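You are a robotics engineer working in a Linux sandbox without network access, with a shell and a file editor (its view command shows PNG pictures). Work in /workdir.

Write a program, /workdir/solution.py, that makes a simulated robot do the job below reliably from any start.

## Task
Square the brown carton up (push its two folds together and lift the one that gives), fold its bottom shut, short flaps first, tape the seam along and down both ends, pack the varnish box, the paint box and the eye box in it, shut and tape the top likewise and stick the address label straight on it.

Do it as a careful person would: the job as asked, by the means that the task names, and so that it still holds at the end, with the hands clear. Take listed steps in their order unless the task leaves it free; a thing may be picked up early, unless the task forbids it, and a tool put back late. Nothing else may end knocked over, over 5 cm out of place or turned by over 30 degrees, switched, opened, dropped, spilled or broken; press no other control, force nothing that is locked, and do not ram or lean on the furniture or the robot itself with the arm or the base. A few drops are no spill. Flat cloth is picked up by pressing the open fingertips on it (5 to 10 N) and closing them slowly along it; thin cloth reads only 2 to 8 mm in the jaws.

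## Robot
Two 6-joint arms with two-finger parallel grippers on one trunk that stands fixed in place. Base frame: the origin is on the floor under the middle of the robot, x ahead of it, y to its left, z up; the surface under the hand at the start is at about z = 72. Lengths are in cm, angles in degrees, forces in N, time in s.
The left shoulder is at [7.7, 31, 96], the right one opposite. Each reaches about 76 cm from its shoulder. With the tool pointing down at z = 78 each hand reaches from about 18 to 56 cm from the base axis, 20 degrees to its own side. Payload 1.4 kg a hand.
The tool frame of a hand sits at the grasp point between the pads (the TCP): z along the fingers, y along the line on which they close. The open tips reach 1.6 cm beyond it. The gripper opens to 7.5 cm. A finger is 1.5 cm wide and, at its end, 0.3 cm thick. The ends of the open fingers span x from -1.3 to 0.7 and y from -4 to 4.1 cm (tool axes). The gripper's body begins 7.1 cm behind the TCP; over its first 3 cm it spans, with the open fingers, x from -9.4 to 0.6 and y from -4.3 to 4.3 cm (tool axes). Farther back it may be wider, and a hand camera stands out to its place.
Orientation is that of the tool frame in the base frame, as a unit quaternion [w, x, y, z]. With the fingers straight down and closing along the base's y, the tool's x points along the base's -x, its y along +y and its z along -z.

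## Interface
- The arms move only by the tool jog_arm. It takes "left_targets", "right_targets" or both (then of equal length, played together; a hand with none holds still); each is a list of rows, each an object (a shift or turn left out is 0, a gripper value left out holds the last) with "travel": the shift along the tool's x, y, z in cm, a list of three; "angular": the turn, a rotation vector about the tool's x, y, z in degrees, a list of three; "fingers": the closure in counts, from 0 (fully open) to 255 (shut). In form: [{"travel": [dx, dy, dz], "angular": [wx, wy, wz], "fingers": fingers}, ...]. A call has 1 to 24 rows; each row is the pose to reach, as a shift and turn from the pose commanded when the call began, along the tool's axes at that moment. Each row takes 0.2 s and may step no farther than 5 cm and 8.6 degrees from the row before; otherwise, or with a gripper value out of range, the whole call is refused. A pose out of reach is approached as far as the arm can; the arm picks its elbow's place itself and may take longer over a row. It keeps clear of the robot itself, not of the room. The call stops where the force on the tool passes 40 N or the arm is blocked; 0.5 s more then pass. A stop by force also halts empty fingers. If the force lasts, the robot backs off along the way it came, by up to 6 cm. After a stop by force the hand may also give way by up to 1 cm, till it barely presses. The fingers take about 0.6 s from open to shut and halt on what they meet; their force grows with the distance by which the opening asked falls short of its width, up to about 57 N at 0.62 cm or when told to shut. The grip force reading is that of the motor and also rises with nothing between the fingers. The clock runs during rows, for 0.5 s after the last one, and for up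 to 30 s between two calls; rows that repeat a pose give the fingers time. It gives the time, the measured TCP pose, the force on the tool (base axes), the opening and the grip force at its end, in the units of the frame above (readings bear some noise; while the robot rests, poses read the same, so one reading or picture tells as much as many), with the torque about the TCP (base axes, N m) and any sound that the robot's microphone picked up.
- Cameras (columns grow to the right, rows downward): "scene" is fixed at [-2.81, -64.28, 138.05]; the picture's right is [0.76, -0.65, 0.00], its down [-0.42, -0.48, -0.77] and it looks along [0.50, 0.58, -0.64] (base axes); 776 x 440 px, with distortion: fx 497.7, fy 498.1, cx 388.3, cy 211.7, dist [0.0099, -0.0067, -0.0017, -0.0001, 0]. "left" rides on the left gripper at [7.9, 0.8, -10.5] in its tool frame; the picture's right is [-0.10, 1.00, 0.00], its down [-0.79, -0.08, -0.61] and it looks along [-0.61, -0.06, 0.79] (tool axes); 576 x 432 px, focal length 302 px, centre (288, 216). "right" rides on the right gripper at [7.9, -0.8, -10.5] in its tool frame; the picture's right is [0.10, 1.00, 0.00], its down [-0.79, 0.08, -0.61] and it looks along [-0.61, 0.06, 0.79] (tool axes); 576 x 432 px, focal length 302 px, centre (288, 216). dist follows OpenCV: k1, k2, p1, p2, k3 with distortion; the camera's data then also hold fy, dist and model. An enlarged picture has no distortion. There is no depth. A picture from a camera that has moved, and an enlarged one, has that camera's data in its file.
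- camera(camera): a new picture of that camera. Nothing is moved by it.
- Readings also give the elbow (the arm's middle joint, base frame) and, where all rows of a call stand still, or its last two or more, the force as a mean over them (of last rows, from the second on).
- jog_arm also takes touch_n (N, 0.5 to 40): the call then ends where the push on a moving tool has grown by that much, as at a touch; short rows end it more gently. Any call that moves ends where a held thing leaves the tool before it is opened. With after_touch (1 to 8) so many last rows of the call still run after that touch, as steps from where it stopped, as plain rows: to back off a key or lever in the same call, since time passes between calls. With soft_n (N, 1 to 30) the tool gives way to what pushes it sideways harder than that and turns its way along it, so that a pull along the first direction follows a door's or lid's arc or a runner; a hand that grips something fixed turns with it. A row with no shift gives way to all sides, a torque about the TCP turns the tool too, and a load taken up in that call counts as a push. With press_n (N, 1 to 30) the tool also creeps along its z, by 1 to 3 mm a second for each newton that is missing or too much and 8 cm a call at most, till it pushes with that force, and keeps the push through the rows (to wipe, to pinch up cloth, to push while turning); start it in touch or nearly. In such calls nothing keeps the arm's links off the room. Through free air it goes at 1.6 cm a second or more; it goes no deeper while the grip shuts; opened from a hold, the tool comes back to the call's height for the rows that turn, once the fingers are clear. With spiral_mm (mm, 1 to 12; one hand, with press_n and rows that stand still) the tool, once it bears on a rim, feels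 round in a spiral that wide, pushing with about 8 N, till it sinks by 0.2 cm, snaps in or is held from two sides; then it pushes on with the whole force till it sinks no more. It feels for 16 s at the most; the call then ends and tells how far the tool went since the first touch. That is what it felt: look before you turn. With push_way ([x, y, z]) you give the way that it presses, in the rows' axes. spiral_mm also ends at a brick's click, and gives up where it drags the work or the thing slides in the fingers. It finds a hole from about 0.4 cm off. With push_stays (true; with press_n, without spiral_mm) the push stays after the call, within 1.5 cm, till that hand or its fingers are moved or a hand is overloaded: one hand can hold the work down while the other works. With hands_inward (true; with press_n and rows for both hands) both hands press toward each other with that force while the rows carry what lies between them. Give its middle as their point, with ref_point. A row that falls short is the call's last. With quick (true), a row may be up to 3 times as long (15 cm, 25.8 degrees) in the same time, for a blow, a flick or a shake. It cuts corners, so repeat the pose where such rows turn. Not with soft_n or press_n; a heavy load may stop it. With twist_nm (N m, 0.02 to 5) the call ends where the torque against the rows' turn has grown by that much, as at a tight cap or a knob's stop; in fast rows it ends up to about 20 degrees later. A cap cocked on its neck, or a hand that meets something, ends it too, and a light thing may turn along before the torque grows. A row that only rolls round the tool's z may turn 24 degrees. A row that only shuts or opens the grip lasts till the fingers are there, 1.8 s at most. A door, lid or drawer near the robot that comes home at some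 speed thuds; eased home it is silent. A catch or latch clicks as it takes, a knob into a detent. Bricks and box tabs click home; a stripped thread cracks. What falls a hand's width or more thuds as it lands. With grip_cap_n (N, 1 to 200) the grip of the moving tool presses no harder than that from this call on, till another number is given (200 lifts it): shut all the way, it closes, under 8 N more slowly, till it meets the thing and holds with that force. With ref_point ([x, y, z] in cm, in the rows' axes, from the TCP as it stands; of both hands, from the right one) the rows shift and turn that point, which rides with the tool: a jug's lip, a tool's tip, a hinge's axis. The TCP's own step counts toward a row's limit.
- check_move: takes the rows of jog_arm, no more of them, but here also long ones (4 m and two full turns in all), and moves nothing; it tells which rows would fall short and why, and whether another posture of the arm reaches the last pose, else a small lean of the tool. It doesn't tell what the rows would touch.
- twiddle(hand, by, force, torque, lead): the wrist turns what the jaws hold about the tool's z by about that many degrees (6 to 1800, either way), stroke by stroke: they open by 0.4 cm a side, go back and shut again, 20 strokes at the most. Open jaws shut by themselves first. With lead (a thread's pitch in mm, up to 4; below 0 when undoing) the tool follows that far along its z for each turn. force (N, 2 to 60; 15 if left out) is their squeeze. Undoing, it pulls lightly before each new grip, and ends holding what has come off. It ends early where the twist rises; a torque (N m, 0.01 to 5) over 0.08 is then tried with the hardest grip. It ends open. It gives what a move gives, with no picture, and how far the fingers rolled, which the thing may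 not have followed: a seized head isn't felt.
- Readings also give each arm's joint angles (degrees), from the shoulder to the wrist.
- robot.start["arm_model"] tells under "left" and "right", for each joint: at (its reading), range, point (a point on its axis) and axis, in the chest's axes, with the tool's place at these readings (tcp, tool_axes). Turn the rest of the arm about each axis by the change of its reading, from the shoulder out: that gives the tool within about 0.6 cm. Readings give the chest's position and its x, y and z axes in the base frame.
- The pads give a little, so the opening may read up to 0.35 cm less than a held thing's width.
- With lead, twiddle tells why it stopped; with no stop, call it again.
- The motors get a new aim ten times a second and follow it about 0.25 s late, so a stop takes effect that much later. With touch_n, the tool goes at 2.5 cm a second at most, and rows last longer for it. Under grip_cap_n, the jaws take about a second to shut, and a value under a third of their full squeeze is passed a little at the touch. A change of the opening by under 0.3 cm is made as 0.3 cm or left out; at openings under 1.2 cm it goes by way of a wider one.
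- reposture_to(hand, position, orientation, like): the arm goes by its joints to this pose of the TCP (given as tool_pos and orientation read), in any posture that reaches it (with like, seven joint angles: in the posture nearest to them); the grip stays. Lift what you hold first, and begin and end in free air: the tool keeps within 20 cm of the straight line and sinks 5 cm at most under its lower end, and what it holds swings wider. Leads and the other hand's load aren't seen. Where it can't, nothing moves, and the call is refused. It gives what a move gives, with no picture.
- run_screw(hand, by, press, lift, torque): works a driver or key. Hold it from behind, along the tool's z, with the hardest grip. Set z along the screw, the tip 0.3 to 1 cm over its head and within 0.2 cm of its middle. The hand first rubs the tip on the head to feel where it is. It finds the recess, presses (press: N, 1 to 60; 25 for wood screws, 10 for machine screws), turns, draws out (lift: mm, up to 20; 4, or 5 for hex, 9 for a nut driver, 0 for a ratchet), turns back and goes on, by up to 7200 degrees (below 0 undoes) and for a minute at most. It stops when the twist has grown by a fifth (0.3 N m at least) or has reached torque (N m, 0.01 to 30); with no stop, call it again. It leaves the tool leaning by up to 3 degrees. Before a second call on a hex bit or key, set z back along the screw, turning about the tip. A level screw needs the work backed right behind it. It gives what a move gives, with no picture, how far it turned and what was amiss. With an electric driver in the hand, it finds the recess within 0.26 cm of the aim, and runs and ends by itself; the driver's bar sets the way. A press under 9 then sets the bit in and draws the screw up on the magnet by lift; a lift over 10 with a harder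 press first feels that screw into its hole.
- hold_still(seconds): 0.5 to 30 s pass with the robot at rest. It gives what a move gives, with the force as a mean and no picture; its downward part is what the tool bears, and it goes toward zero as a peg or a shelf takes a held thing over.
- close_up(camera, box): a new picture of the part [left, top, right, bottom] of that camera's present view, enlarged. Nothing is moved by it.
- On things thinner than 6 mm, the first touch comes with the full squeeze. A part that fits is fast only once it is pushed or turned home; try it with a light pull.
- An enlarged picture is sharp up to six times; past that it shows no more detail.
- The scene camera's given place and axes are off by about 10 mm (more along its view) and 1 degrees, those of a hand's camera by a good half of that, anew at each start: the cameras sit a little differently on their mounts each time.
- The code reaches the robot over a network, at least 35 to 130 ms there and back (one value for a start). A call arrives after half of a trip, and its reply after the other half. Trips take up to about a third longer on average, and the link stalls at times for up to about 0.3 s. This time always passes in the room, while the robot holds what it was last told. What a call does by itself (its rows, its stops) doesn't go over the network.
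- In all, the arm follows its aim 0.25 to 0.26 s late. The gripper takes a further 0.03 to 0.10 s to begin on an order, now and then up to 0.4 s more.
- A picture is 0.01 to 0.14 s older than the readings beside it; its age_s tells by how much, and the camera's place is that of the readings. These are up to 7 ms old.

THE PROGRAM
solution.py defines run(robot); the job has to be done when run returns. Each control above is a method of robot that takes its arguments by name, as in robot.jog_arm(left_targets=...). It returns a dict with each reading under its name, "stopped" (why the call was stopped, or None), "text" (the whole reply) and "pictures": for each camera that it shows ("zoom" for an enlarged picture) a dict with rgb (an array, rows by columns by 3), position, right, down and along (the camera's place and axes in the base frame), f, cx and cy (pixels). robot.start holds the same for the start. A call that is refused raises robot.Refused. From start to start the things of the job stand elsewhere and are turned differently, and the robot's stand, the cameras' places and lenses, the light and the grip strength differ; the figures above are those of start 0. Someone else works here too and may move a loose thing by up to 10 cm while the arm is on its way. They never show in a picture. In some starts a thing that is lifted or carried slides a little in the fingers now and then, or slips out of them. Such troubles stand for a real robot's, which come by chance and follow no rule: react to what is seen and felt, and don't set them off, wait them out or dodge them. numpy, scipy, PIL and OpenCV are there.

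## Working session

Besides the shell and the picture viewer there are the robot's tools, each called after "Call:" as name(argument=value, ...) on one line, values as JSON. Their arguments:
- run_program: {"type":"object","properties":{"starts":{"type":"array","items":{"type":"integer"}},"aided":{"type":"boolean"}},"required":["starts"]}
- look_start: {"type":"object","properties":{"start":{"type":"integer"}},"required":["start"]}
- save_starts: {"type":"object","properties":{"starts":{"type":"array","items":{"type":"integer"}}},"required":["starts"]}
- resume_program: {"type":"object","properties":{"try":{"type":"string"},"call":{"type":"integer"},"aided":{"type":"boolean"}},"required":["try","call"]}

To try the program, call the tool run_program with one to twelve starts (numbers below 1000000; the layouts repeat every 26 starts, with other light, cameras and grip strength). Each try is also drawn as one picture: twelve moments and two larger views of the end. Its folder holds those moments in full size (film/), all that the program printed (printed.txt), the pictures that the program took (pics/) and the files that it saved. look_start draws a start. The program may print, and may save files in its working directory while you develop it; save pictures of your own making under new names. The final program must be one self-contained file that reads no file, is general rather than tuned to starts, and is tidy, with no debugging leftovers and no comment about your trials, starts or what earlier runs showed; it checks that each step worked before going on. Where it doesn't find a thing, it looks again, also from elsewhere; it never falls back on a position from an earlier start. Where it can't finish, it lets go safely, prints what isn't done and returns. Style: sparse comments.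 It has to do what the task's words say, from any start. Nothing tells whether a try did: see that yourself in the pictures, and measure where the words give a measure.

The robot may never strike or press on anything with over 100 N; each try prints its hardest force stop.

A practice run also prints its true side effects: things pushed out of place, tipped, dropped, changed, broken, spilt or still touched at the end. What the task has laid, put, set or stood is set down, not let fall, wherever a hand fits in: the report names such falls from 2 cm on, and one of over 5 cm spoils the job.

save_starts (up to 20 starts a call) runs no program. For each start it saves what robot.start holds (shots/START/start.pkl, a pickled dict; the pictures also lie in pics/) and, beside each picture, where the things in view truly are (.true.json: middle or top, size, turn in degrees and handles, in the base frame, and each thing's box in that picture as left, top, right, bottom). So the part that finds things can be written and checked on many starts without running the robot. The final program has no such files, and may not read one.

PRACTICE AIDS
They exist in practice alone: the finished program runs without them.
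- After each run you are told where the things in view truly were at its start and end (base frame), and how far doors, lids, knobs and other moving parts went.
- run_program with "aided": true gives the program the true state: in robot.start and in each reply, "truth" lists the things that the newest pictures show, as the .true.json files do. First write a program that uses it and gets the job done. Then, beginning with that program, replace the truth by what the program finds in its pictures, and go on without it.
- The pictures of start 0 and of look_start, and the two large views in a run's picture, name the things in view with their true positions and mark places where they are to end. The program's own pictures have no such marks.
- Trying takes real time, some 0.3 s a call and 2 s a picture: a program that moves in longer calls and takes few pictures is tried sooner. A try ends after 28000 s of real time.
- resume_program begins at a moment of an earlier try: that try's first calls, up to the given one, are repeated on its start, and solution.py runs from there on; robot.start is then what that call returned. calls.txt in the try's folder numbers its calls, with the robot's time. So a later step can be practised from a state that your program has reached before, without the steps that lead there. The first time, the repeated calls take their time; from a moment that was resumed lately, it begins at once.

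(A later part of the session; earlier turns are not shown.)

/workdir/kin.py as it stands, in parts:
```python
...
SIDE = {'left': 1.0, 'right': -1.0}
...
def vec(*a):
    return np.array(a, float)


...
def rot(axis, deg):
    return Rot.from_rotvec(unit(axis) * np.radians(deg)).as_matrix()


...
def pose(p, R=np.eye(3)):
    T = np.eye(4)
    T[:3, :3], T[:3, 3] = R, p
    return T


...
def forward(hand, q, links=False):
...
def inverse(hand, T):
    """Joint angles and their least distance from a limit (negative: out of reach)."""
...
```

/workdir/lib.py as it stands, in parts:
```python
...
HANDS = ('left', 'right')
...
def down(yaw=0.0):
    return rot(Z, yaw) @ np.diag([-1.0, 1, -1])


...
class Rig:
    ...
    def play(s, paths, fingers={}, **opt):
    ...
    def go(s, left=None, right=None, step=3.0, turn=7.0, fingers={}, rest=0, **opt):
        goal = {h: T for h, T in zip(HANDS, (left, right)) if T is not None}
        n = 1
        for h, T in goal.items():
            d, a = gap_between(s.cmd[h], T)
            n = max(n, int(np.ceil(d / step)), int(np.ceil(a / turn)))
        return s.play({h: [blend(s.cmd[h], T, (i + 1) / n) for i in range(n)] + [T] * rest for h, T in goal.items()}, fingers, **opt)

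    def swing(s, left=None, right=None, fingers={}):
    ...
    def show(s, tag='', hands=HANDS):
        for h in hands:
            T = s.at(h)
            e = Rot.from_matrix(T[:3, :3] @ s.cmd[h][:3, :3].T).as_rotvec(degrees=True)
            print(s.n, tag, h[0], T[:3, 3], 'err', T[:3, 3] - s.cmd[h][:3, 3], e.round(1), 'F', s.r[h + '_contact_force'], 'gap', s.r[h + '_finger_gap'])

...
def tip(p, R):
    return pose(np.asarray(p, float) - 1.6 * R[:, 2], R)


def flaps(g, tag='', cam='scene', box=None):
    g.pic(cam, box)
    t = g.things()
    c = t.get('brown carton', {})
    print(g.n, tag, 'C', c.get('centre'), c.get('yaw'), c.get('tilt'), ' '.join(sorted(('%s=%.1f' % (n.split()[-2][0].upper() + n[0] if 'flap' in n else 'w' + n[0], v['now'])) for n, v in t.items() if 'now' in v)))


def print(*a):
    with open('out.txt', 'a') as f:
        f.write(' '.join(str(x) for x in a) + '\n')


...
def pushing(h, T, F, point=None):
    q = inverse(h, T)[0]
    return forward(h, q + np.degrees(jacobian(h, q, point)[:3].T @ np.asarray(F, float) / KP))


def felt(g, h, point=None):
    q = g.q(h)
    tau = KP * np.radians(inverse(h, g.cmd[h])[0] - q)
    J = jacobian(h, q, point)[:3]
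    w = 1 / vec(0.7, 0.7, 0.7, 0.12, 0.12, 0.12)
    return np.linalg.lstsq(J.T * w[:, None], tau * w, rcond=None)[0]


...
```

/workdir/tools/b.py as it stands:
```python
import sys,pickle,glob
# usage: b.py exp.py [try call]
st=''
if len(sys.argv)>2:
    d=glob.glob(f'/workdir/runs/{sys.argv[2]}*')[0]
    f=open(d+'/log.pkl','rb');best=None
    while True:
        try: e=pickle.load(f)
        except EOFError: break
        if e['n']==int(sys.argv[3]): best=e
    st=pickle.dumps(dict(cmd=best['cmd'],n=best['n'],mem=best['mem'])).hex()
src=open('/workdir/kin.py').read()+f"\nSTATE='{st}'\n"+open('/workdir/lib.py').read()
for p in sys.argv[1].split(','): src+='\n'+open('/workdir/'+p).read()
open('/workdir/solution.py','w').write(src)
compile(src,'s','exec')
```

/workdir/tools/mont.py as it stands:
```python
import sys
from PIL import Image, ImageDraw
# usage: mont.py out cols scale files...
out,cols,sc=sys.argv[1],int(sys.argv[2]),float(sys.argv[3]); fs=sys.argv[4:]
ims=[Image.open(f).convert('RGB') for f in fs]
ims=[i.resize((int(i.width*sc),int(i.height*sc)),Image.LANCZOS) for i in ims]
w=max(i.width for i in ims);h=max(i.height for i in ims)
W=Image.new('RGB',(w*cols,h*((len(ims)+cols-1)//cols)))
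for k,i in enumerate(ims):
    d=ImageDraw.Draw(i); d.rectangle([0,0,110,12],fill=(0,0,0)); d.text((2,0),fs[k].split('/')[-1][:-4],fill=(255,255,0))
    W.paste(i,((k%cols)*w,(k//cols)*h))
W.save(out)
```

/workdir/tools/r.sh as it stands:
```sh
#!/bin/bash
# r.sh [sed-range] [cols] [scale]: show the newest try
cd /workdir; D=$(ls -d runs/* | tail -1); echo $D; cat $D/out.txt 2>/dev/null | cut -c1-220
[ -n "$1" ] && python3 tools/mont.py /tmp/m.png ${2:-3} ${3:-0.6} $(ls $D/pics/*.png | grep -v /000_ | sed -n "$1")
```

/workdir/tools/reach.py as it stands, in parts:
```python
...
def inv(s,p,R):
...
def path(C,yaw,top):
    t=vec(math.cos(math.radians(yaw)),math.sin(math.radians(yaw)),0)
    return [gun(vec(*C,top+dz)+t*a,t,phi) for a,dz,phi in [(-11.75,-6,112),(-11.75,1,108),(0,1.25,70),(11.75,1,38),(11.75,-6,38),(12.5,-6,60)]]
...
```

Call:
resume_program(try="014_start25", call=37, aided=true)

```text
start 25: the program ran to its end; ended at 54 s after 16 calls; force stops 0; side effects: none; picture: runs/022_start25/film.png
truly, at the start (base frame, cm): brown carton middle [38.8, -19.5, 72.2], turned -90.0 degrees; varnish box middle [27.7, -1.8, 74.1], turned -62.0 degrees; brown carton inside top [34.3, -19.5, 79.8], turned -90.0 degrees; paint box middle [38.4, -1.2, 73.6], turned -148.0 degrees; eye box middle [38.5, 21.2, 73.4], turned 71.0 degrees; address label middle [50.3, 7.0, 79.5], turned -90.0 degrees; brown carton left bottom flap middle [30.3, -16.5, 72.8], turned to 0.0 degrees (shut 90.0, open 0.0); brown carton front bottom flap middle [29.9, -19.5, 72.2], turned to 0.0 degrees (shut 90.0, open 0.0); brown carton left wall middle [38.8, -16.5, 72.8], turned to 2.0 degrees (shut 90.0, open 0.0); brown carton back bottom flap middle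 [29.9, -34.5, 73.1], turned to 0.0 degrees (shut 90.0, open 0.0); brown carton back wall middle [38.8, -34.5, 73.1], turned to 178.0 degrees (shut 90.0, open 0.0); brown carton left top flap middle [47.3, -16.5, 72.8], turned to 0.0 degrees (shut 90.0, open 0.0); brown carton right bottom flap middle [30.3, -37.5, 72.4], turned to -0.0 degrees (shut 90.0, open 0.0); brown carton front top flap middle [47.7, -19.5, 72.2], turned to 0.0 degrees (shut 90.0, open 0.0); brown carton right wall middle [38.8, -37.5, 72.4], turned to 2.0 degrees (shut 90.0, open 0.0); brown carton back top flap middle [47.7, -34.5, 73.1], turned to 0.0 degrees (shut 90.0, open 0.0)
truly, at the end (base frame, cm): brown carton middle [38.0, -20.4, 72.2], turned -89.0 degrees; varnish box middle [27.6, 1.0, 74.1], turned -61.0 degrees; paint box middle [37.8, 1.4, 73.6], turned -158.0 degrees; eye box middle [38.5, 21.2, 73.4], turned 71.0 degrees; address label middle [50.3, 7.0, 79.5], turned -90.0 degrees; brown carton back wall middle [38.0, -21.8, 87.5], turned to 95.3 degrees (shut 90.0, open 0.0); brown carton back bottom flap middle [29.1, -21.9, 87.5], turned to 0.0 degrees (shut 90.0, open 0.0); brown carton back top flap middle [46.9, -21.7, 87.5], turned to 0.0 degrees (shut 90.0, open 0.0); brown carton right wall middle [38.2, -31.8, 79.8], turned to 84.7 degrees (shut 90.0, open 0.0); brown carton left wall middle [37.8, -10.4, 79.9], turned to 84.7 degrees (shut 90.0, open 0.0); brown carton left bottom flap middle [29.4, -10.6, 79.8], turned to 1.2 degrees (shut 90.0, open 0.0); brown carton right bottom flap middle [29.7, -31.9, 79.8], turned to -0.0 degrees (shut 90.0, open 0.0); brown carton right top flap middle [46.6, -31.7, 79.8], turned to -0.0 degrees (shut 90.0, open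 0.0); brown carton left top flap middle [46.3, -10.4, 79.8], turned to 1.2 degrees (shut 90.0, open 0.0); label feeder middle [52.9, 7.0, 75.7], turned -90.0 degrees; brown carton front bottom flap middle [29.1, -20.6, 72.2], turned to 0.0 degrees (shut 90.0, open 0.0)
truly, parts that move: brown carton left bottom flap turns from 90 (shut) to 0 (open) degrees: 0 at the start, 0 to 2.2 on the way, 1.2 at the end; brown carton front bottom flap turns from 90 (shut) to 0 (open) degrees: 0 at the start, 0 to 0 on the way, 0 at the end; brown carton left wall turns from 90 (shut) to 0 (open) degrees: 2 at the start, 2 to 135 on the way, 84.7 at the end; brown carton back bottom flap turns from 90 (shut) to 0 (open) degrees: 0 at the start, 0 to 0 on the way, 0 at the end; brown carton back wall turns from 90 (shut) to 0 (open) degrees: 178 at the start, 45 to 178 on the way, 95.3 at the end; brown carton left top flap turns from 90 (shut) to 0 (open) degrees: 0 at the start, 0 to 2.9 on the way, 1.2 at the end; brown carton right bottom flap turns from 90 (shut) to 0 (open) degrees: -0 at the start, -0 to -0 on the way, -0 at the end; brown carton front top flap turns from 90 (shut) to 0 (open) degrees: 0 at the start, 0 to 0.1 on the way, 0.1 at the end
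```

```bash
cd /workdir; tools/r.sh; python3 tools/mont.py /tmp/m.png 3 0.55 $(ls runs/022*/pics/*scene.png | grep -v /000_)
```

```text
runs/022_start25
39 80 C [39.5, -17.9, 72.3] -89.0 1 Bb=0.0 Bf=0.0 Bl=0.3 Br=-0.0 Tb=0.0 Tl=0.0 Tr=-0.0 wb=97.4 wl=82.6 wr=82.6
    [  2.89   5.85 -12.8 ] [ 38.83 -31.48  87.26]
41 98 C [39.5, -17.9, 72.3] -89.0 1 Bb=0.0 Bf=0.0 Bl=0.8 Br=-0.0 Tb=0.0 Tl=2.9 Tr=-0.0 wb=79.1 wl=100.9 wr=100.9
    [  2.72   4.34 -12.1 ] [ 38.72 -26.74  87.3 ]
43 left off C [39.6, -17.9, 72.2] -89.0 0 Bb=0.0 Bf=0.0 Bl=1.3 Br=-0.0 Tb=0.0 Tl=1.3 Tr=-0.0 wb=77.7 wl=102.3 wr=102.3
    [  2.13   2.96 -10.32] [ 38.73 -26.23  87.23]
45 122 C [39.6, -18.0, 72.2] -89.0 0 Bb=0.0 Bf=0.0 Bl=2.2 Br=-0.0 Tb=0.0 Tl=1.3 Tr=-0.0 wb=54.4 wl=125.6 wr=125.6
    [ 1.15  0.59 -7.02] [ 38.74 -20.6   84.93]
47 140 C [39.7, -19.2, 72.2] -89.0 0 Bb=0.0 Bf=0.0 Bl=1.3 Br=-0.0 Tb=0.0 Tf=0.1 Tr=-0.0 wb=45.0 wl=135.0 wr=135.0
    [ 0.86  0.67 -9.72] [ 39.77 -20.1   83.28]
49 152 C [39.7, -19.2, 72.2] -89.0 0 Bb=0.0 Bf=0.0 Bl=1.3 Br=-0.0 Tb=0.0 Tf=0.1 Tr=-0.0 wb=45.0 wl=135.0 wr=135.0
    [  5.45   7.56 -23.18] [ 39.99 -19.88  83.05]
51 free C [38.0, -20.4, 72.2] -89.0 0 Bb=0.0 Bf=0.0 Bl=1.2 Br=-0.0 Tb=0.0 Tl=1.2 Tr=-0.0 wb=95.3 wl=84.7 wr=84.7
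    [-0.53 -2.01  3.62] [ 38.38 -27.2   92.39]
53 later C [38.0, -20.4, 72.2] -89.0 0 Bb=0.0 Bf=0.0 Bl=1.2 Br=-0.0 Tb=0.0 Tl=1.2 Tr=-0.0 wb=95.3 wl=84.7 wr=84.7
    [-0.53 -1.9   3.38] [ 38.41 -27.23  92.43]
```

View /tmp/m.png

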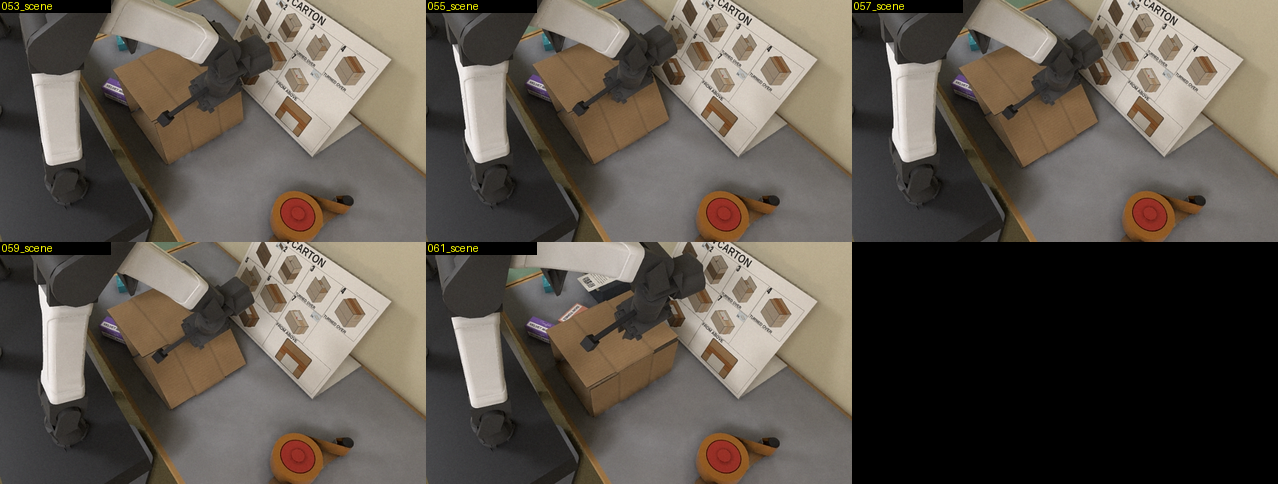

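```bash
cd /workdir
cat > /tmp/a.py <<'E'
import sys; sys.path.insert(0,'tools')
from reach import *
for C,hd in [((38,-21),0),((38,-15),0),((42,-20),20),((46,-15),20),((44,-25),25)]:
  for beta in (32,45):
    print(C,hd,beta)
    for s in (1,-1):
        out=[]
        for p in range(0,141,20):
            R=rot(Z,hd)@rot(Y,p-90)@rot(X,-s*beta)@np.diag([-1.,1,-1])
            P=vec(*C,80 if p<50 else 86)+rot(Z,hd)@Y*10.7*s
            q,m=inv(s,P-1.6*R[:,2],R); out.append('%4.0f'%m)
        print('   ',s,*out)
E
python3 /tmp/a.py
```

```text
(38, -21) 0 32
    1  -10   24   53   70   60   33   -8  -46
    -1  -50   13   27   47   35   12  -11  -43
(38, -21) 0 45
    1  -13   14   41   62   60   48   29   -5
    -1  -36   15   26   36   26    6  -14  -39
(38, -15) 0 32
    1  -21   14   41   59   63   39    9  -27
    -1  -60   -1   19   43   43   19   -5  -32
(38, -15) 0 45
    1  -24    5   35   52   56   45   32    1
    -1  -46   16   28   37   38   16   -5  -27
(42, -20) 20 32
    1   -1   38   56   60   55   51   45   26
    -1  -16   19   33   36   12  -25  -47  -78
(42, -20) 20 45
    1   -7   20   43   57   55   47   40   28
    -1  -62   12   25   15   -6  -31  -53  -78
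(46, -15) 20 32
    1   -7   30   53   66   62   52   34    5
    -1  -12   26   36   40    8  -33  -76 -108
(46, -15) 20 45
    1  -12   15   40   55   62   54   39   26
    -1   -3   14   25   21  -17  -44  -79 -105
(44, -25) 25 32
    1   13   33   49   53   47   42   35   21
    -1   -2   15   31   18  -13  -41  -77 -106
(44, -25) 25 45
    1    6   33   54   58   47   38   28   16
    -1  -62    5   11  -12  -28  -59  -87 -110
```

```bash
cd /workdir; cat > exp/e1.py <<'E'
def squeeze(C, hd, h, pitch, out, F=0, beta=33):
    s = SIDE[h]
    R = rot(Z, hd) @ rot(Y, pitch - 90) @ rot(X, -s * beta) @ down(0)
    n = rot(Z, hd) @ Y * s
    P = C + n * (10.7 + 0.3 + out)
    return pushing(h, tip(P, R), -F * n, P)


def quarter(g, C, hd, lx, lz, p0={'left': 25, 'right': 20}):
    A = lambda a, out, F, up=0: {h: squeeze(vec(C[0], C[1], 72 + up + lz * np.cos(np.radians(a)) + lx * np.sin(np.radians(a))), hd, h, p0[h] + a * 86 / 90, out, F) for h in HANDS}
    g.swing(**{h: squeeze(vec(C[0], C[1], 94), hd, h, 60, 3) for h in HANDS}, fingers=dict(left=255, right=255))
    g.go(**A(0, 2, 0), rest=2); g.show('by'); flaps(g)
    g.go(**A(0, 0, 9), step=1, rest=2); g.show('hold'); flaps(g); print(felt(g, 'left'), felt(g, 'right'))
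    for a0 in (0, 30, 60):
        P = [A(a, 0, 9, 1.2 * min(1, a / 10)) for a in np.arange(a0 + 3, a0 + 31, 3)]
        g.play({h: [p[h] for p in P] for h in HANDS}); flaps(g, a0 + 30); print(felt(g, 'left'), felt(g, 'right'))
    g.go(**A(90, 0, 9, -0.5), step=1, rest=2); flaps(g)
    g.go(**A(90, 2, 0, 0), step=1, rest=2); flaps(g)
    g.go(**{h: squeeze(vec(C[0], C[1], 98), hd, h, 70, 5) for h in HANDS})


def run(robot):
    g = Rig(robot)
    quarter(g, vec(38, -21.1), 1, 12.6, 7.8)
    flaps(g)
E
python3 tools/b.py exp/e1.py 022 50
```

```text
(no output)
```

Call:
resume_program(try="022_start25", call=50, aided=true)

```text
start 25: the program ran to its end; ended at 68 s after 17 calls; force stops 1, the hardest at 50 N; side effects: none; picture: runs/023_start25/film.png
truly, at the start (base frame, cm): brown carton middle [38.8, -19.5, 72.2], turned -90.0 degrees; varnish box middle [27.7, -1.8, 74.1], turned -62.0 degrees; brown carton inside top [34.3, -19.5, 79.8], turned -90.0 degrees; paint box middle [38.4, -1.2, 73.6], turned -148.0 degrees; eye box middle [38.5, 21.2, 73.4], turned 71.0 degrees; address label middle [50.3, 7.0, 79.5], turned -90.0 degrees; brown carton left bottom flap middle [30.3, -16.5, 72.8], turned to 0.0 degrees (shut 90.0, open 0.0); brown carton front bottom flap middle [29.9, -19.5, 72.2], turned to 0.0 degrees (shut 90.0, open 0.0); brown carton left wall middle [38.8, -16.5, 72.8], turned to 2.0 degrees (shut 90.0, open 0.0); brown carton back bottom flap middle [29.9, -34.5, 73.1], turned to 0.0 degrees (shut 90.0, open 0.0); brown carton back wall middle [38.8, -34.5, 73.1], turned to 178.0 degrees (shut 90.0, open 0.0); brown carton left top flap middle [47.3, -16.5, 72.8], turned to 0.0 degrees (shut 90.0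, open 0.0); brown carton right bottom flap middle [30.3, -37.5, 72.4], turned to -0.0 degrees (shut 90.0, open 0.0); brown carton front top flap middle [47.7, -19.5, 72.2], turned to 0.0 degrees (shut 90.0, open 0.0); brown carton right wall middle [38.8, -37.5, 72.4], turned to 2.0 degrees (shut 90.0, open 0.0); brown carton back top flap middle [47.7, -34.5, 73.1], turned to 0.0 degrees (shut 90.0, open 0.0)
truly, at the end (base frame, cm): brown carton middle [34.3, -19.4, 72.2], turned -74.0 degrees; varnish box middle [27.7, 0.9, 74.1], turned -61.0 degrees; paint box middle [37.8, 1.4, 73.6], turned -158.0 degrees; eye box middle [38.5, 21.2, 73.4], turned 71.0 degrees; address label middle [50.3, 7.0, 79.5], turned -90.0 degrees; brown carton left top flap middle [40.0, -8.2, 79.8], turned to 1.3 degrees (shut 90.0, open 0.0); brown carton back wall middle [35.0, -21.9, 87.3], turned to 99.7 degrees (shut 90.0, open 0.0); brown carton left wall middle [31.8, -10.4, 79.8], turned to 80.3 degrees (shut 90.0, open 0.0); brown carton back top flap middle [43.5, -19.5, 87.3], turned to 0.0 degrees (shut 90.0, open 0.0); brown carton right wall middle [37.5, -30.9, 79.7], turned to 80.3 degrees (shut 90.0, open 0.0); brown carton back bottom flap middle [26.4, -24.2, 87.3], turned to 0.1 degrees (shut 90.0, open 0.0); brown carton right bottom flap middle [29.3, -33.2, 79.7], turned to 0.0 degrees (shut 90.0, open 0.0); brown carton right top flap middle [45.7, -28.7, 79.7], turned to 0.0 degrees (shut 90.0, open 0.0); brown carton left bottom flap middle [23.6, -12.7, 79.8], turned to 1.2 degrees (shut 90.0, open 0.0); label feeder middle [52.9, 7.0, 75.7], turned -90.0 degrees; red tape gun middle [40.2, -59.6, 74.9], turned 10.0 degrees
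truly, parts that move: brown carton left bottom flap turns from 90 (shut) to 0 (open) degrees: 0 at the start, 0 to 2.2 on the way, 1.2 at the end; brown carton front bottom flap turns from 90 (shut) to 0 (open) degrees: 0 at the start, 0 to 0 on the way, 0 at the end; brown carton left wall turns from 90 (shut) to 0 (open) degrees: 2 at the start, 2 to 135 on the way, 80.3 at the end; brown carton back bottom flap turns from 90 (shut) to 0 (open) degrees: 0 at the start, 0 to 0.1 on the way, 0.1 at the end; brown carton back wall turns from 90 (shut) to 0 (open) degrees: 178 at the start, 45 to 178 on the way, 99.7 at the end; brown carton left top flap turns from 90 (shut) to 0 (open) degrees: 0 at the start, 0 to 2.9 on the way, 1.3 at the end; brown carton right bottom flap turns from 90 (shut) to 0 (open) degrees: -0 at the start, -0 to -0 on the way, 0 at the end; brown carton front top flap turns from 90 (shut) to 0 (open) degrees: 0 at the start, 0 to 7.9 on the way, 1.2 at the end
```

```bash
cd /workdir; tools/r.sh; python3 tools/mont.py /tmp/m.png 3 0.55 $(ls runs/023*/pics/*scene.png | grep -v /000_)
```

```text
runs/023_start25
STOP 52 stopped in row 8 (left hand): the force on the tool passed its limit at 50 N (the readings are from after the stop); the commanded pose is now the measured one
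52 by l [36.77 -7.46 81.91] err [0. 0. 0.] [0. 0. 0.] F [0.7, 0.9, 0.6] gap 0.0
52 by r [ 36.94 -34.86  80.77] err [0. 0. 0.] [0. 0. 0.] F [0.3, 2.7, -2.8] gap 0.0
53  C [38.0, -20.4, 72.2] -89.0 0 Bb=0.0 Bl=1.2 Br=-0.0 Tb=0.0 Tl=1.2 Tr=-0.0 wb=95.3 wl=84.7 wr=84.7
54 hold l [ 36.46 -10.27  82.42] err [ 1.54  3.62 -1.9 ] [6.1 0.9 6.4] F [-0.9, 11.8, 3.9] gap 0.0
54 hold r [ 37.1  -32.92  80.83] err [ 2.6  -3.86  0.36] [-8.2 -4.3 -6.2] F [-0.8, -9.1, -0.7] gap 0.0
55  C [38.6, -20.3, 72.3] -88.0 1 Bb=0.0 Bf=0.0 Bl=1.2 Br=-0.0 Tb=0.0 Tl=1.2 Tr=-0.0 wb=95.8 wl=84.2 wr=84.2
[  6.21 -13.62  -5.12] [ 2.83  9.89 -1.26]
57 30 C [35.6, -19.1, 76.7] -86.0 16 Bb=0.0 Bf=0.0 Bl=1.2 Br=-0.0 Tb=0.0 Tl=1.2 Tr=-0.0 wb=106.9 wl=73.1 wr=73.1
[-2.29 -3.17  7.66] [-0.75  7.02 -0.74]
59 60 C [32.9, -19.5, 81.4] -85.0 39 Bb=0.0 Bf=0.0 Bl=1.2 Br=-0.0 Tb=0.0 Tl=1.2 Tr=-0.0 wb=103.5 wl=76.5 wr=76.5
[ 0.34 -7.39  1.74] [-1.13  8.25 -1.74]
61 90 C [32.0, -20.1, 81.5] -86.0 51 Bb=0.0 Bf=0.0 Bl=1.2 Br=-0.0 Tb=0.0 Tf=5.2 Tl=1.2 Tr=-0.0 wb=99.4 wl=80.6 wr=80.6
[ 0.2  -7.09 -0.06] [-2.03  9.99 -2.79]
63  C [31.7, -20.1, 81.3] -86.0 51 Bb=0.0 Bf=0.0 Bl=1.2 Br=-0.0 Tb=0.0 Tf=7.9 Tl=1.1 Tr=0.0 wb=100.1 wl=79.9 wr=79.9
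65  C [34.3, -19.4, 72.2] -74.0 0 Bb=0.1 Bf=0.0 Bl=1.2 Br=0.0 Tb=0.0 Tl=1.3 Tr=0.0 wb=99.7 wl=80.3 wr=80.3
67  C [34.3, -19.4, 72.2] -74.0 0 Bb=0.1 Bl=1.2 Br=0.0 Tb=0.0 Tl=1.3 Tr=0.0 wb=99.7 wl=80.3 wr=80.3
```

View /tmp/m.png

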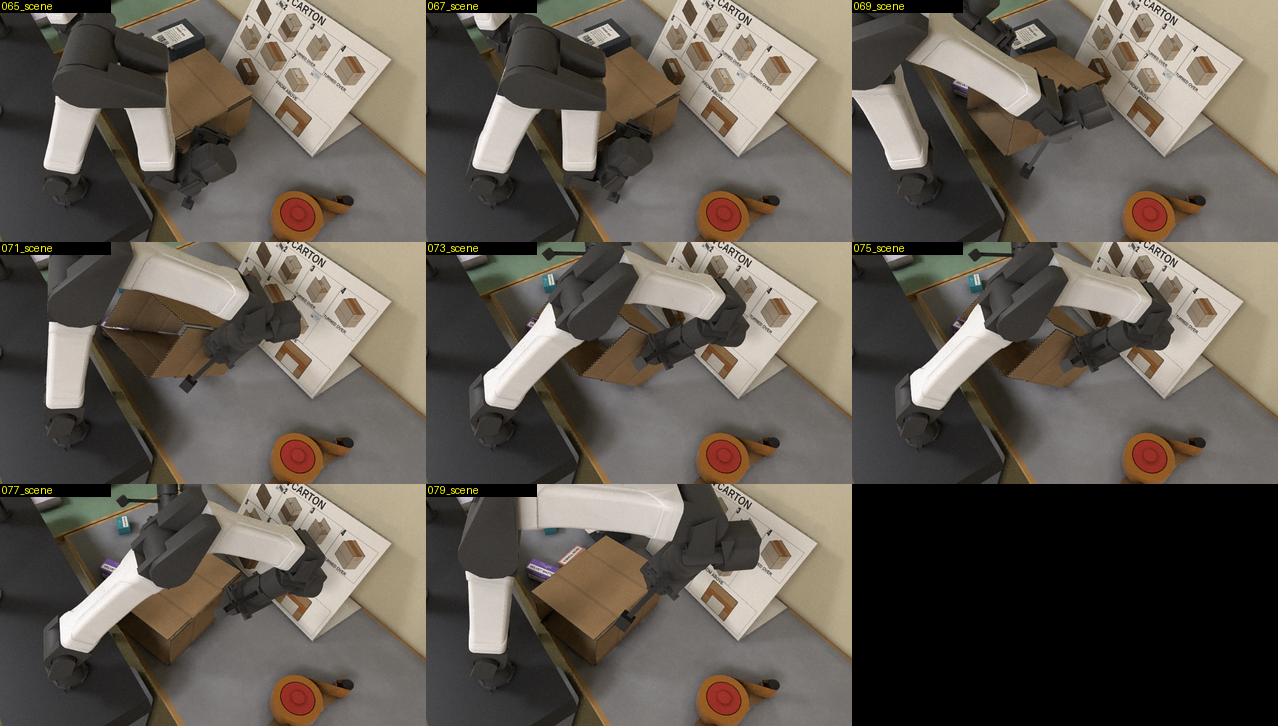

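```bash
cd /workdir; cat > /tmp/a.py <<'E'
import sys; sys.path.insert(0,'tools')
from reach import *
for C,hd in [((38,-21),0),((38,-15),-20),((42,-20),-20),((46,-15),0),((44,-25),20)]:
  for roll,beta in ((90,55),(90,70),(-90,42),(-90,55),(-90,70)):
        out=[]
        for p in range(0,161,20):
            R=rot(Z,hd)@rot(Y,p-90)@rot(X,beta)@np.diag([-1.,1,-1])@rot(Z,-roll)
            P=vec(*C,83)-rot(Z,hd)@Y*10.7
            q,m=inv(-1,P-1.6*R[:,2],R); out.append('%4.0f'%m)
            if p==80: xx=R[:,0]
        print(C,hd,'cam up' if xx[2]>0 else 'cam dn',beta,*out)
E
python3 /tmp/a.py
```

```text
(38, -21) 0 cam dn 55    1  -61  -42  -27  -15   -5  -12  -32  -57
(38, -21) 0 cam dn 70   -9  -10  -41  -58  -38  -22  -21  -34  -51
(38, -21) 0 cam up 42  -29   15   27   38   36   17   -2  -22  -45
(38, -21) 0 cam up 55  -17   10   21   31   24    9   -5  -21  -36
(38, -21) 0 cam up 70  -28   -5    6    7    3   -3  -11  -20  -29
(38, -15) -20 cam dn 55  -89  -67   -5    9   27   32   27    5  -16
(38, -15) -20 cam dn 70  -73  -31    4   16   18   19   19    7  -10
(38, -15) -20 cam up 42  -74  -39    2   14   28   31   29    9  -10
(38, -15) -20 cam up 55  -58  -17   12   21   32   35   32   13   -3
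(38, -15) -20 cam up 70  -41    9   12   15   19   22   24   17    4
(42, -20) -20 cam dn 55  -65  -21    9   23   23   24   12  -11  -33
(42, -20) -20 cam dn 70  -49    0   -6   -4    1    7    7  -10  -26
(42, -20) -20 cam up 42  -50   -7   17   29   40   38   17   -4  -24
(42, -20) -20 cam up 55  -37   12   24   28   33   36   18   -0  -17
(42, -20) -20 cam up 70  -24    6   11   16   20   24   15    2  -10
(46, -15) 0 cam dn 55  -29   11    4    4    7    8  -23  -45  -63
(46, -15) 0 cam dn 70  -17  -57  -41  -28  -17   -7  -30  -50  -58
(46, -15) 0 cam up 42  -19   27   33   39   42   16  -12  -42  -54
(46, -15) 0 cam up 55   -9   14   21   28   32   10  -12  -43  -54
(46, -15) 0 cam up 70  -39    5   12   18   10   -3  -16  -30  -44
(44, -25) 20 cam dn 55  -35  -18  -50  -52  -35  -41  -58  -88 -111
(44, -25) 20 cam dn 70  -55  -43  -40  -52  -51  -52  -68  -88 -104
(44, -25) 20 cam up 42  -53   14   23   11  -11  -28  -56  -82 -103
(44, -25) 20 cam up 55  -64  -36  -24  -26  -30  -43  -62  -79  -93
(44, -25) 20 cam up 70  -65  -54  -48  -49  -52  -58  -64  -71  -76
```

```bash
cd /workdir; cat > exp/e1.py <<'E'
def squeeze(C, hd, h, pitch, out, F=0):
    s = SIDE[h]
    R = rot(Z, hd) @ rot(Y, pitch - 90) @ rot(X, -s * (40 if s > 0 else 48)) @ down(0) @ rot(Z, 0 if s > 0 else 90)
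    n = rot(Z, hd) @ Y * s
    P = C + n * (10.7 + 0.4 + out)
    return pushing(h, tip(P, R), -F * n + (F > 0) * 0.6 * Z, P)


def quarter(g, C, hd, lx, lz):
    A = lambda a, out, F, up=0: {h: squeeze(vec(C[0], C[1], 72 + up + lz * np.cos(np.radians(a)) + lx * np.sin(np.radians(a))), hd, h, 20 + a if h == 'right' else 60 + a / 3, out, F) for h in HANDS}
    g.swing(**{h: squeeze(vec(C[0], C[1], 94), hd, h, 60, 4) for h in HANDS}, fingers=dict(left=255, right=0))
    g.go(**A(0, 2.5, 0), rest=2); g.show('by'); flaps(g)
    g.go(**A(0, 0, 9), step=1, rest=2); g.show('hold'); flaps(g); print(felt(g, 'left'), felt(g, 'right'))
    g.go(**A(0, 0, 9, 3), step=1, rest=2); g.show('lift'); flaps(g); print(felt(g, 'left'), felt(g, 'right'))
    for a0 in (0, 45):
        P = [A(a, 0, 9, 3) for a in np.arange(a0 + 3, a0 + 46, 3)]
        g.play({h: [p[h] for p in P] for h in HANDS}); flaps(g, a0 + 45); print(felt(g, 'left'), felt(g, 'right')); g.show()
    g.go(**A(90, 0, 9, -0.7), step=1, rest=2); flaps(g)
    g.go(**A(90, 2.5, 0, 0), step=1, rest=2); flaps(g)
    g.go(**{h: squeeze(vec(C[0], C[1], 98), hd, h, 70, 6) for h in HANDS})


def run(robot):
    g = Rig(robot)
    quarter(g, vec(38, -21.1), 1, 12.6, 7.8)
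    flaps(g)
E
python3 tools/b.py exp/e1.py 022 50
```

```text
(no output)
```

Call:
resume_program(try="022_start25", call=50, aided=true)

```text
start 25: the program crashed; ended at 62 s after 9 calls; force stops 0; side effects: none; picture: runs/024_start25/film.png
truly, at the start (base frame, cm): brown carton middle [38.8, -19.5, 72.2], turned -90.0 degrees; varnish box middle [27.7, -1.8, 74.1], turned -62.0 degrees; brown carton inside top [34.3, -19.5, 79.8], turned -90.0 degrees; paint box middle [38.4, -1.2, 73.6], turned -148.0 degrees; eye box middle [38.5, 21.2, 73.4], turned 71.0 degrees; address label middle [50.3, 7.0, 79.5], turned -90.0 degrees; brown carton left bottom flap middle [30.3, -16.5, 72.8], turned to 0.0 degrees (shut 90.0, open 0.0); brown carton front bottom flap middle [29.9, -19.5, 72.2], turned to 0.0 degrees (shut 90.0, open 0.0); brown carton left wall middle [38.8, -16.5, 72.8], turned to 2.0 degrees (shut 90.0, open 0.0); brown carton back bottom flap middle [29.9, -34.5, 73.1], turned to 0.0 degrees (shut 90.0, open 0.0); brown carton back wall middle [38.8, -34.5, 73.1], turned to 178.0 degrees (shut 90.0, open 0.0); brown carton left top flap middle [47.3, -16.5, 72.8], turned to 0.0 degrees (shut 90.0, open 0.0); brown carton right bottom flap middle [30.3, -37.5, 72.4], turned to -0.0 degrees (shut 90.0, open 0.0); brown carton front top flap middle [47.7, -19.5, 72.2], turned to 0.0 degrees (shut 90.0, open 0.0); brown carton right wall middle [38.8, -37.5, 72.4], turned to 2.0 degrees (shut 90.0, open 0.0); brown carton back top flap middle [47.7, -34.5, 73.1], turned to 0.0 degrees (shut 90.0, open 0.0)
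truly, at the end (base frame, cm): brown carton middle [38.9, -12.3, 72.2], turned -76.0 degrees; varnish box middle [27.5, 1.6, 74.1], turned -63.0 degrees; paint box middle [37.7, 1.6, 73.6], turned -160.0 degrees; address label middle [50.3, 7.0, 79.5], turned -90.0 degrees; brown carton back wall middle [39.9, -16.2, 87.0], turned to 105.4 degrees (shut 90.0, open 0.0); brown carton back bottom flap middle [31.3, -18.3, 87.0], turned to 0.0 degrees (shut 90.0, open 0.0); brown carton right bottom flap middle [33.8, -26.6, 79.6], turned to 1.1 degrees (shut 90.0, open 0.0); brown carton back top flap middle [48.5, -14.0, 87.0], turned to 0.1 degrees (shut 90.0, open 0.0); brown carton right wall middle [42.0, -24.6, 79.6], turned to 74.6 degrees (shut 90.0, open 0.0); brown carton left wall middle [36.8, -3.9, 79.7], turned to 74.6 degrees (shut 90.0, open 0.0); brown carton left bottom flap middle [28.6, -6.0, 79.6], turned to 1.5 degrees (shut 90.0, open 0.0); brown carton right top flap middle [50.3, -22.5, 79.5], turned to -0.0 degrees (shut 90.0, open 0.0); brown carton front bottom flap middle [30.3, -14.5, 72.2], turned to 0.8 degrees (shut 90.0, open 0.0); label feeder middle [52.9, 7.0, 75.7], turned -90.0 degrees; red tape gun middle [40.2, -59.6, 74.9], turned 10.0 degrees; leaflet middle [69.2, -27.0, 85.3], turned -90.0 degrees
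truly, parts that move: brown carton left bottom flap turns from 90 (shut) to 0 (open) degrees: 0 at the start, 0 to 1.5 on the way, 1.5 at the end; brown carton front bottom flap turns from 90 (shut) to 0 (open) degrees: 0 at the start, 0 to 0.8 on the way, 0.8 at the end; brown carton left wall turns from 90 (shut) to 0 (open) degrees: 2 at the start, 2 to 88.5 on the way, 74.6 at the end; brown carton back bottom flap turns from 90 (shut) to 0 (open) degrees: 0 at the start, 0 to 0 on the way, 0 at the end; brown carton back wall turns from 90 (shut) to 0 (open) degrees: 178 at the start, 91.5 to 178 on the way, 105.4 at the end; brown carton left top flap turns from 90 (shut) to 0 (open) degrees: 0 at the start, 0 to 0 on the way, 0 at the end; brown carton right bottom flap turns from 90 (shut) to 0 (open) degrees: -0 at the start, -0 to 1.1 on the way, 1.1 at the end; brown carton front top flap turns from 90 (shut) to 0 (open) degrees: 0 at the start, 0 to 0.1 on the way, 0.1 at the end
Traceback (most recent call last):
  File "solution.py", line 323, in run
    quarter(g, vec(38, -21.1), 1, 12.6, 7.8)
    ~~~~~~~^^^^^^^^^^^^^^^^^^^^^^^^^^^^^^^^^
  File "solution.py", line 315, in quarter
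    g.play({h: [p[h] for p in P] for h in HANDS}); flaps(g, a0 + 45); print(felt(g, 'left'), felt(g, 'right')); g.show()
    ~~~~~~^^^^^^^^^^^^^^^^^^^^^^^^^^^^^^^^^^^^^^^
  File "solution.py", line 143, in play
    raise Halt
<run_path>.Halt
```

```bash
cd /workdir; tools/r.sh; python3 tools/mont.py /tmp/m.png 4 0.45 $(ls runs/024*/pics/*scene.png | grep -v /000_)
```

```text
runs/024_start25
52 by l [37.29 -6.41 81.63] err [0.16 0.07 0.77] [-0.5 -0.5 -0.1] F [1.3, 0.5, 1.6] gap 0.0
52 by r [ 37.21 -35.7   80.44] err [-0.04  0.2   0.27] [-0.6  0.2  0.4] F [0.2, 0.9, 1.7] gap 7.49
53  C [38.0, -20.4, 72.2] -89.0 0 Bb=0.0 Bf=0.0 Bl=1.2 Br=-0.0 Tb=0.0 Tr=-0.0 wb=95.3 wl=84.7 wr=84.7
54 hold l [37.66 -9.65 83.05] err [ 0.72  3.7  -2.35] [6.7 2.  3.9] F [-2.2, 13.4, 2.2] gap 0.0
54 hold r [ 36.94 -33.46  80.37] err [ 0.84 -2.16 -0.34] [-2.5 -1.3 -2.9] F [0.4, -9.9, -2.5] gap 7.49
55  C [38.4, -20.3, 72.3] -89.0 1 Bb=0.0 Bf=0.0 Bl=1.2 Br=-0.0 Tb=0.0 Tr=-0.0 wb=91.5 wl=88.5 wr=88.5
[  2.41 -14.03  -6.07] [ 2.73 11.06 -0.39]
56 lift l [36.88 -9.27 83.26] err [ 0.06  3.95 -5.02] [9.  3.7 3.9] F [0.5, 7.0, -4.1] gap 0.0
56 lift r [ 36.9  -32.95  83.17] err [ 0.72 -1.59 -0.54] [-2.5 -1.4 -2.2] F [1.1, -6.6, -1.9] gap 7.49
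57  C [37.9, -19.7, 73.7] -87.0 8 Bb=0.0 Bf=0.1 Bl=1.2 Br=-0.0 Tb=0.0 Tr=-0.0 wb=99.4 wl=80.7 wr=80.7
[-1.7  -3.72  4.67] [-1.32  7.53  0.31]
59 45 C [38.9, -12.3, 72.2] -76.0 0 Bb=0.0 Bf=0.8 Bl=1.5 Br=1.1 Tb=0.1 Tr=-0.0 wb=105.4 wl=74.6 wr=74.6
[-0.61  0.49  0.56] [-0.39  0.49 -0.23]
59  l [ 37.04 -12.62  93.92] err [-0.14  0.1  -0.24] [ 0.4 -0.7  0.1] F [-2.1, 2.2, -1.6] gap 0.0
59  r [ 36.98 -31.21  91.72] err [-0.01 -0.03  0.11] [-0.  -0.8 -0.4] F [-4.3, 3.4, 1.4] gap 7.49
REACH right [ 38.11 -31.19  91.54] [-26.89  43.54  87.68  88.3   49.31  51.9 ] -0.303482837324097
```

View /tmp/m.png

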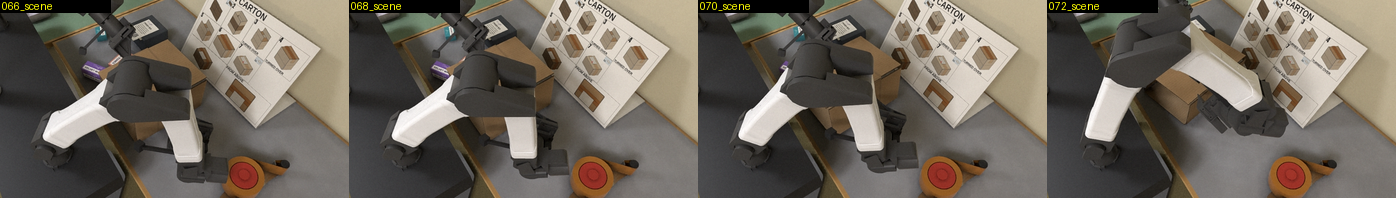

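```bash
cd /workdir; cat > exp/e1.py <<'E'
def run(robot):
    g = Rig(robot)
    rng = np.random.default_rng(1)
    out = []
    for P, pitch in [((30, 28, 100), 80), ((52, 20, 98), 50), ((62, 10, 102), 25), ((40, 30, 110), 10)]:
        T = {h: pose([P[0], P[1] * SIDE[h], P[2]], rot(Y, pitch - 90) @ down(0)) for h in HANDS}
        g.swing(**T)
        q0 = {h: inverse(h, T[h])[0] for h in HANDS}
        for k in range(12):
            d = rng.choice([-1, 1], 6) * rng.choice([0.3, 1, 2, 3], 6) if k > 3 else np.ones(6) * 3 * (-1) ** k * vec(1, 1, -1, 1, 1, 1)
            q = {h: q0[h] + d for h in HANDS}
            g.swing(**{h: forward(h, q[h]) for h in HANDS})
            out.append({h: (q[h], g.q(h), g.r[h + '_contact_force']) for h in HANDS})
    pickle.dump(out, open('fric.pkl', 'wb'))
E
python3 tools/b.py exp/e1.py
```

```text
(no output)
```

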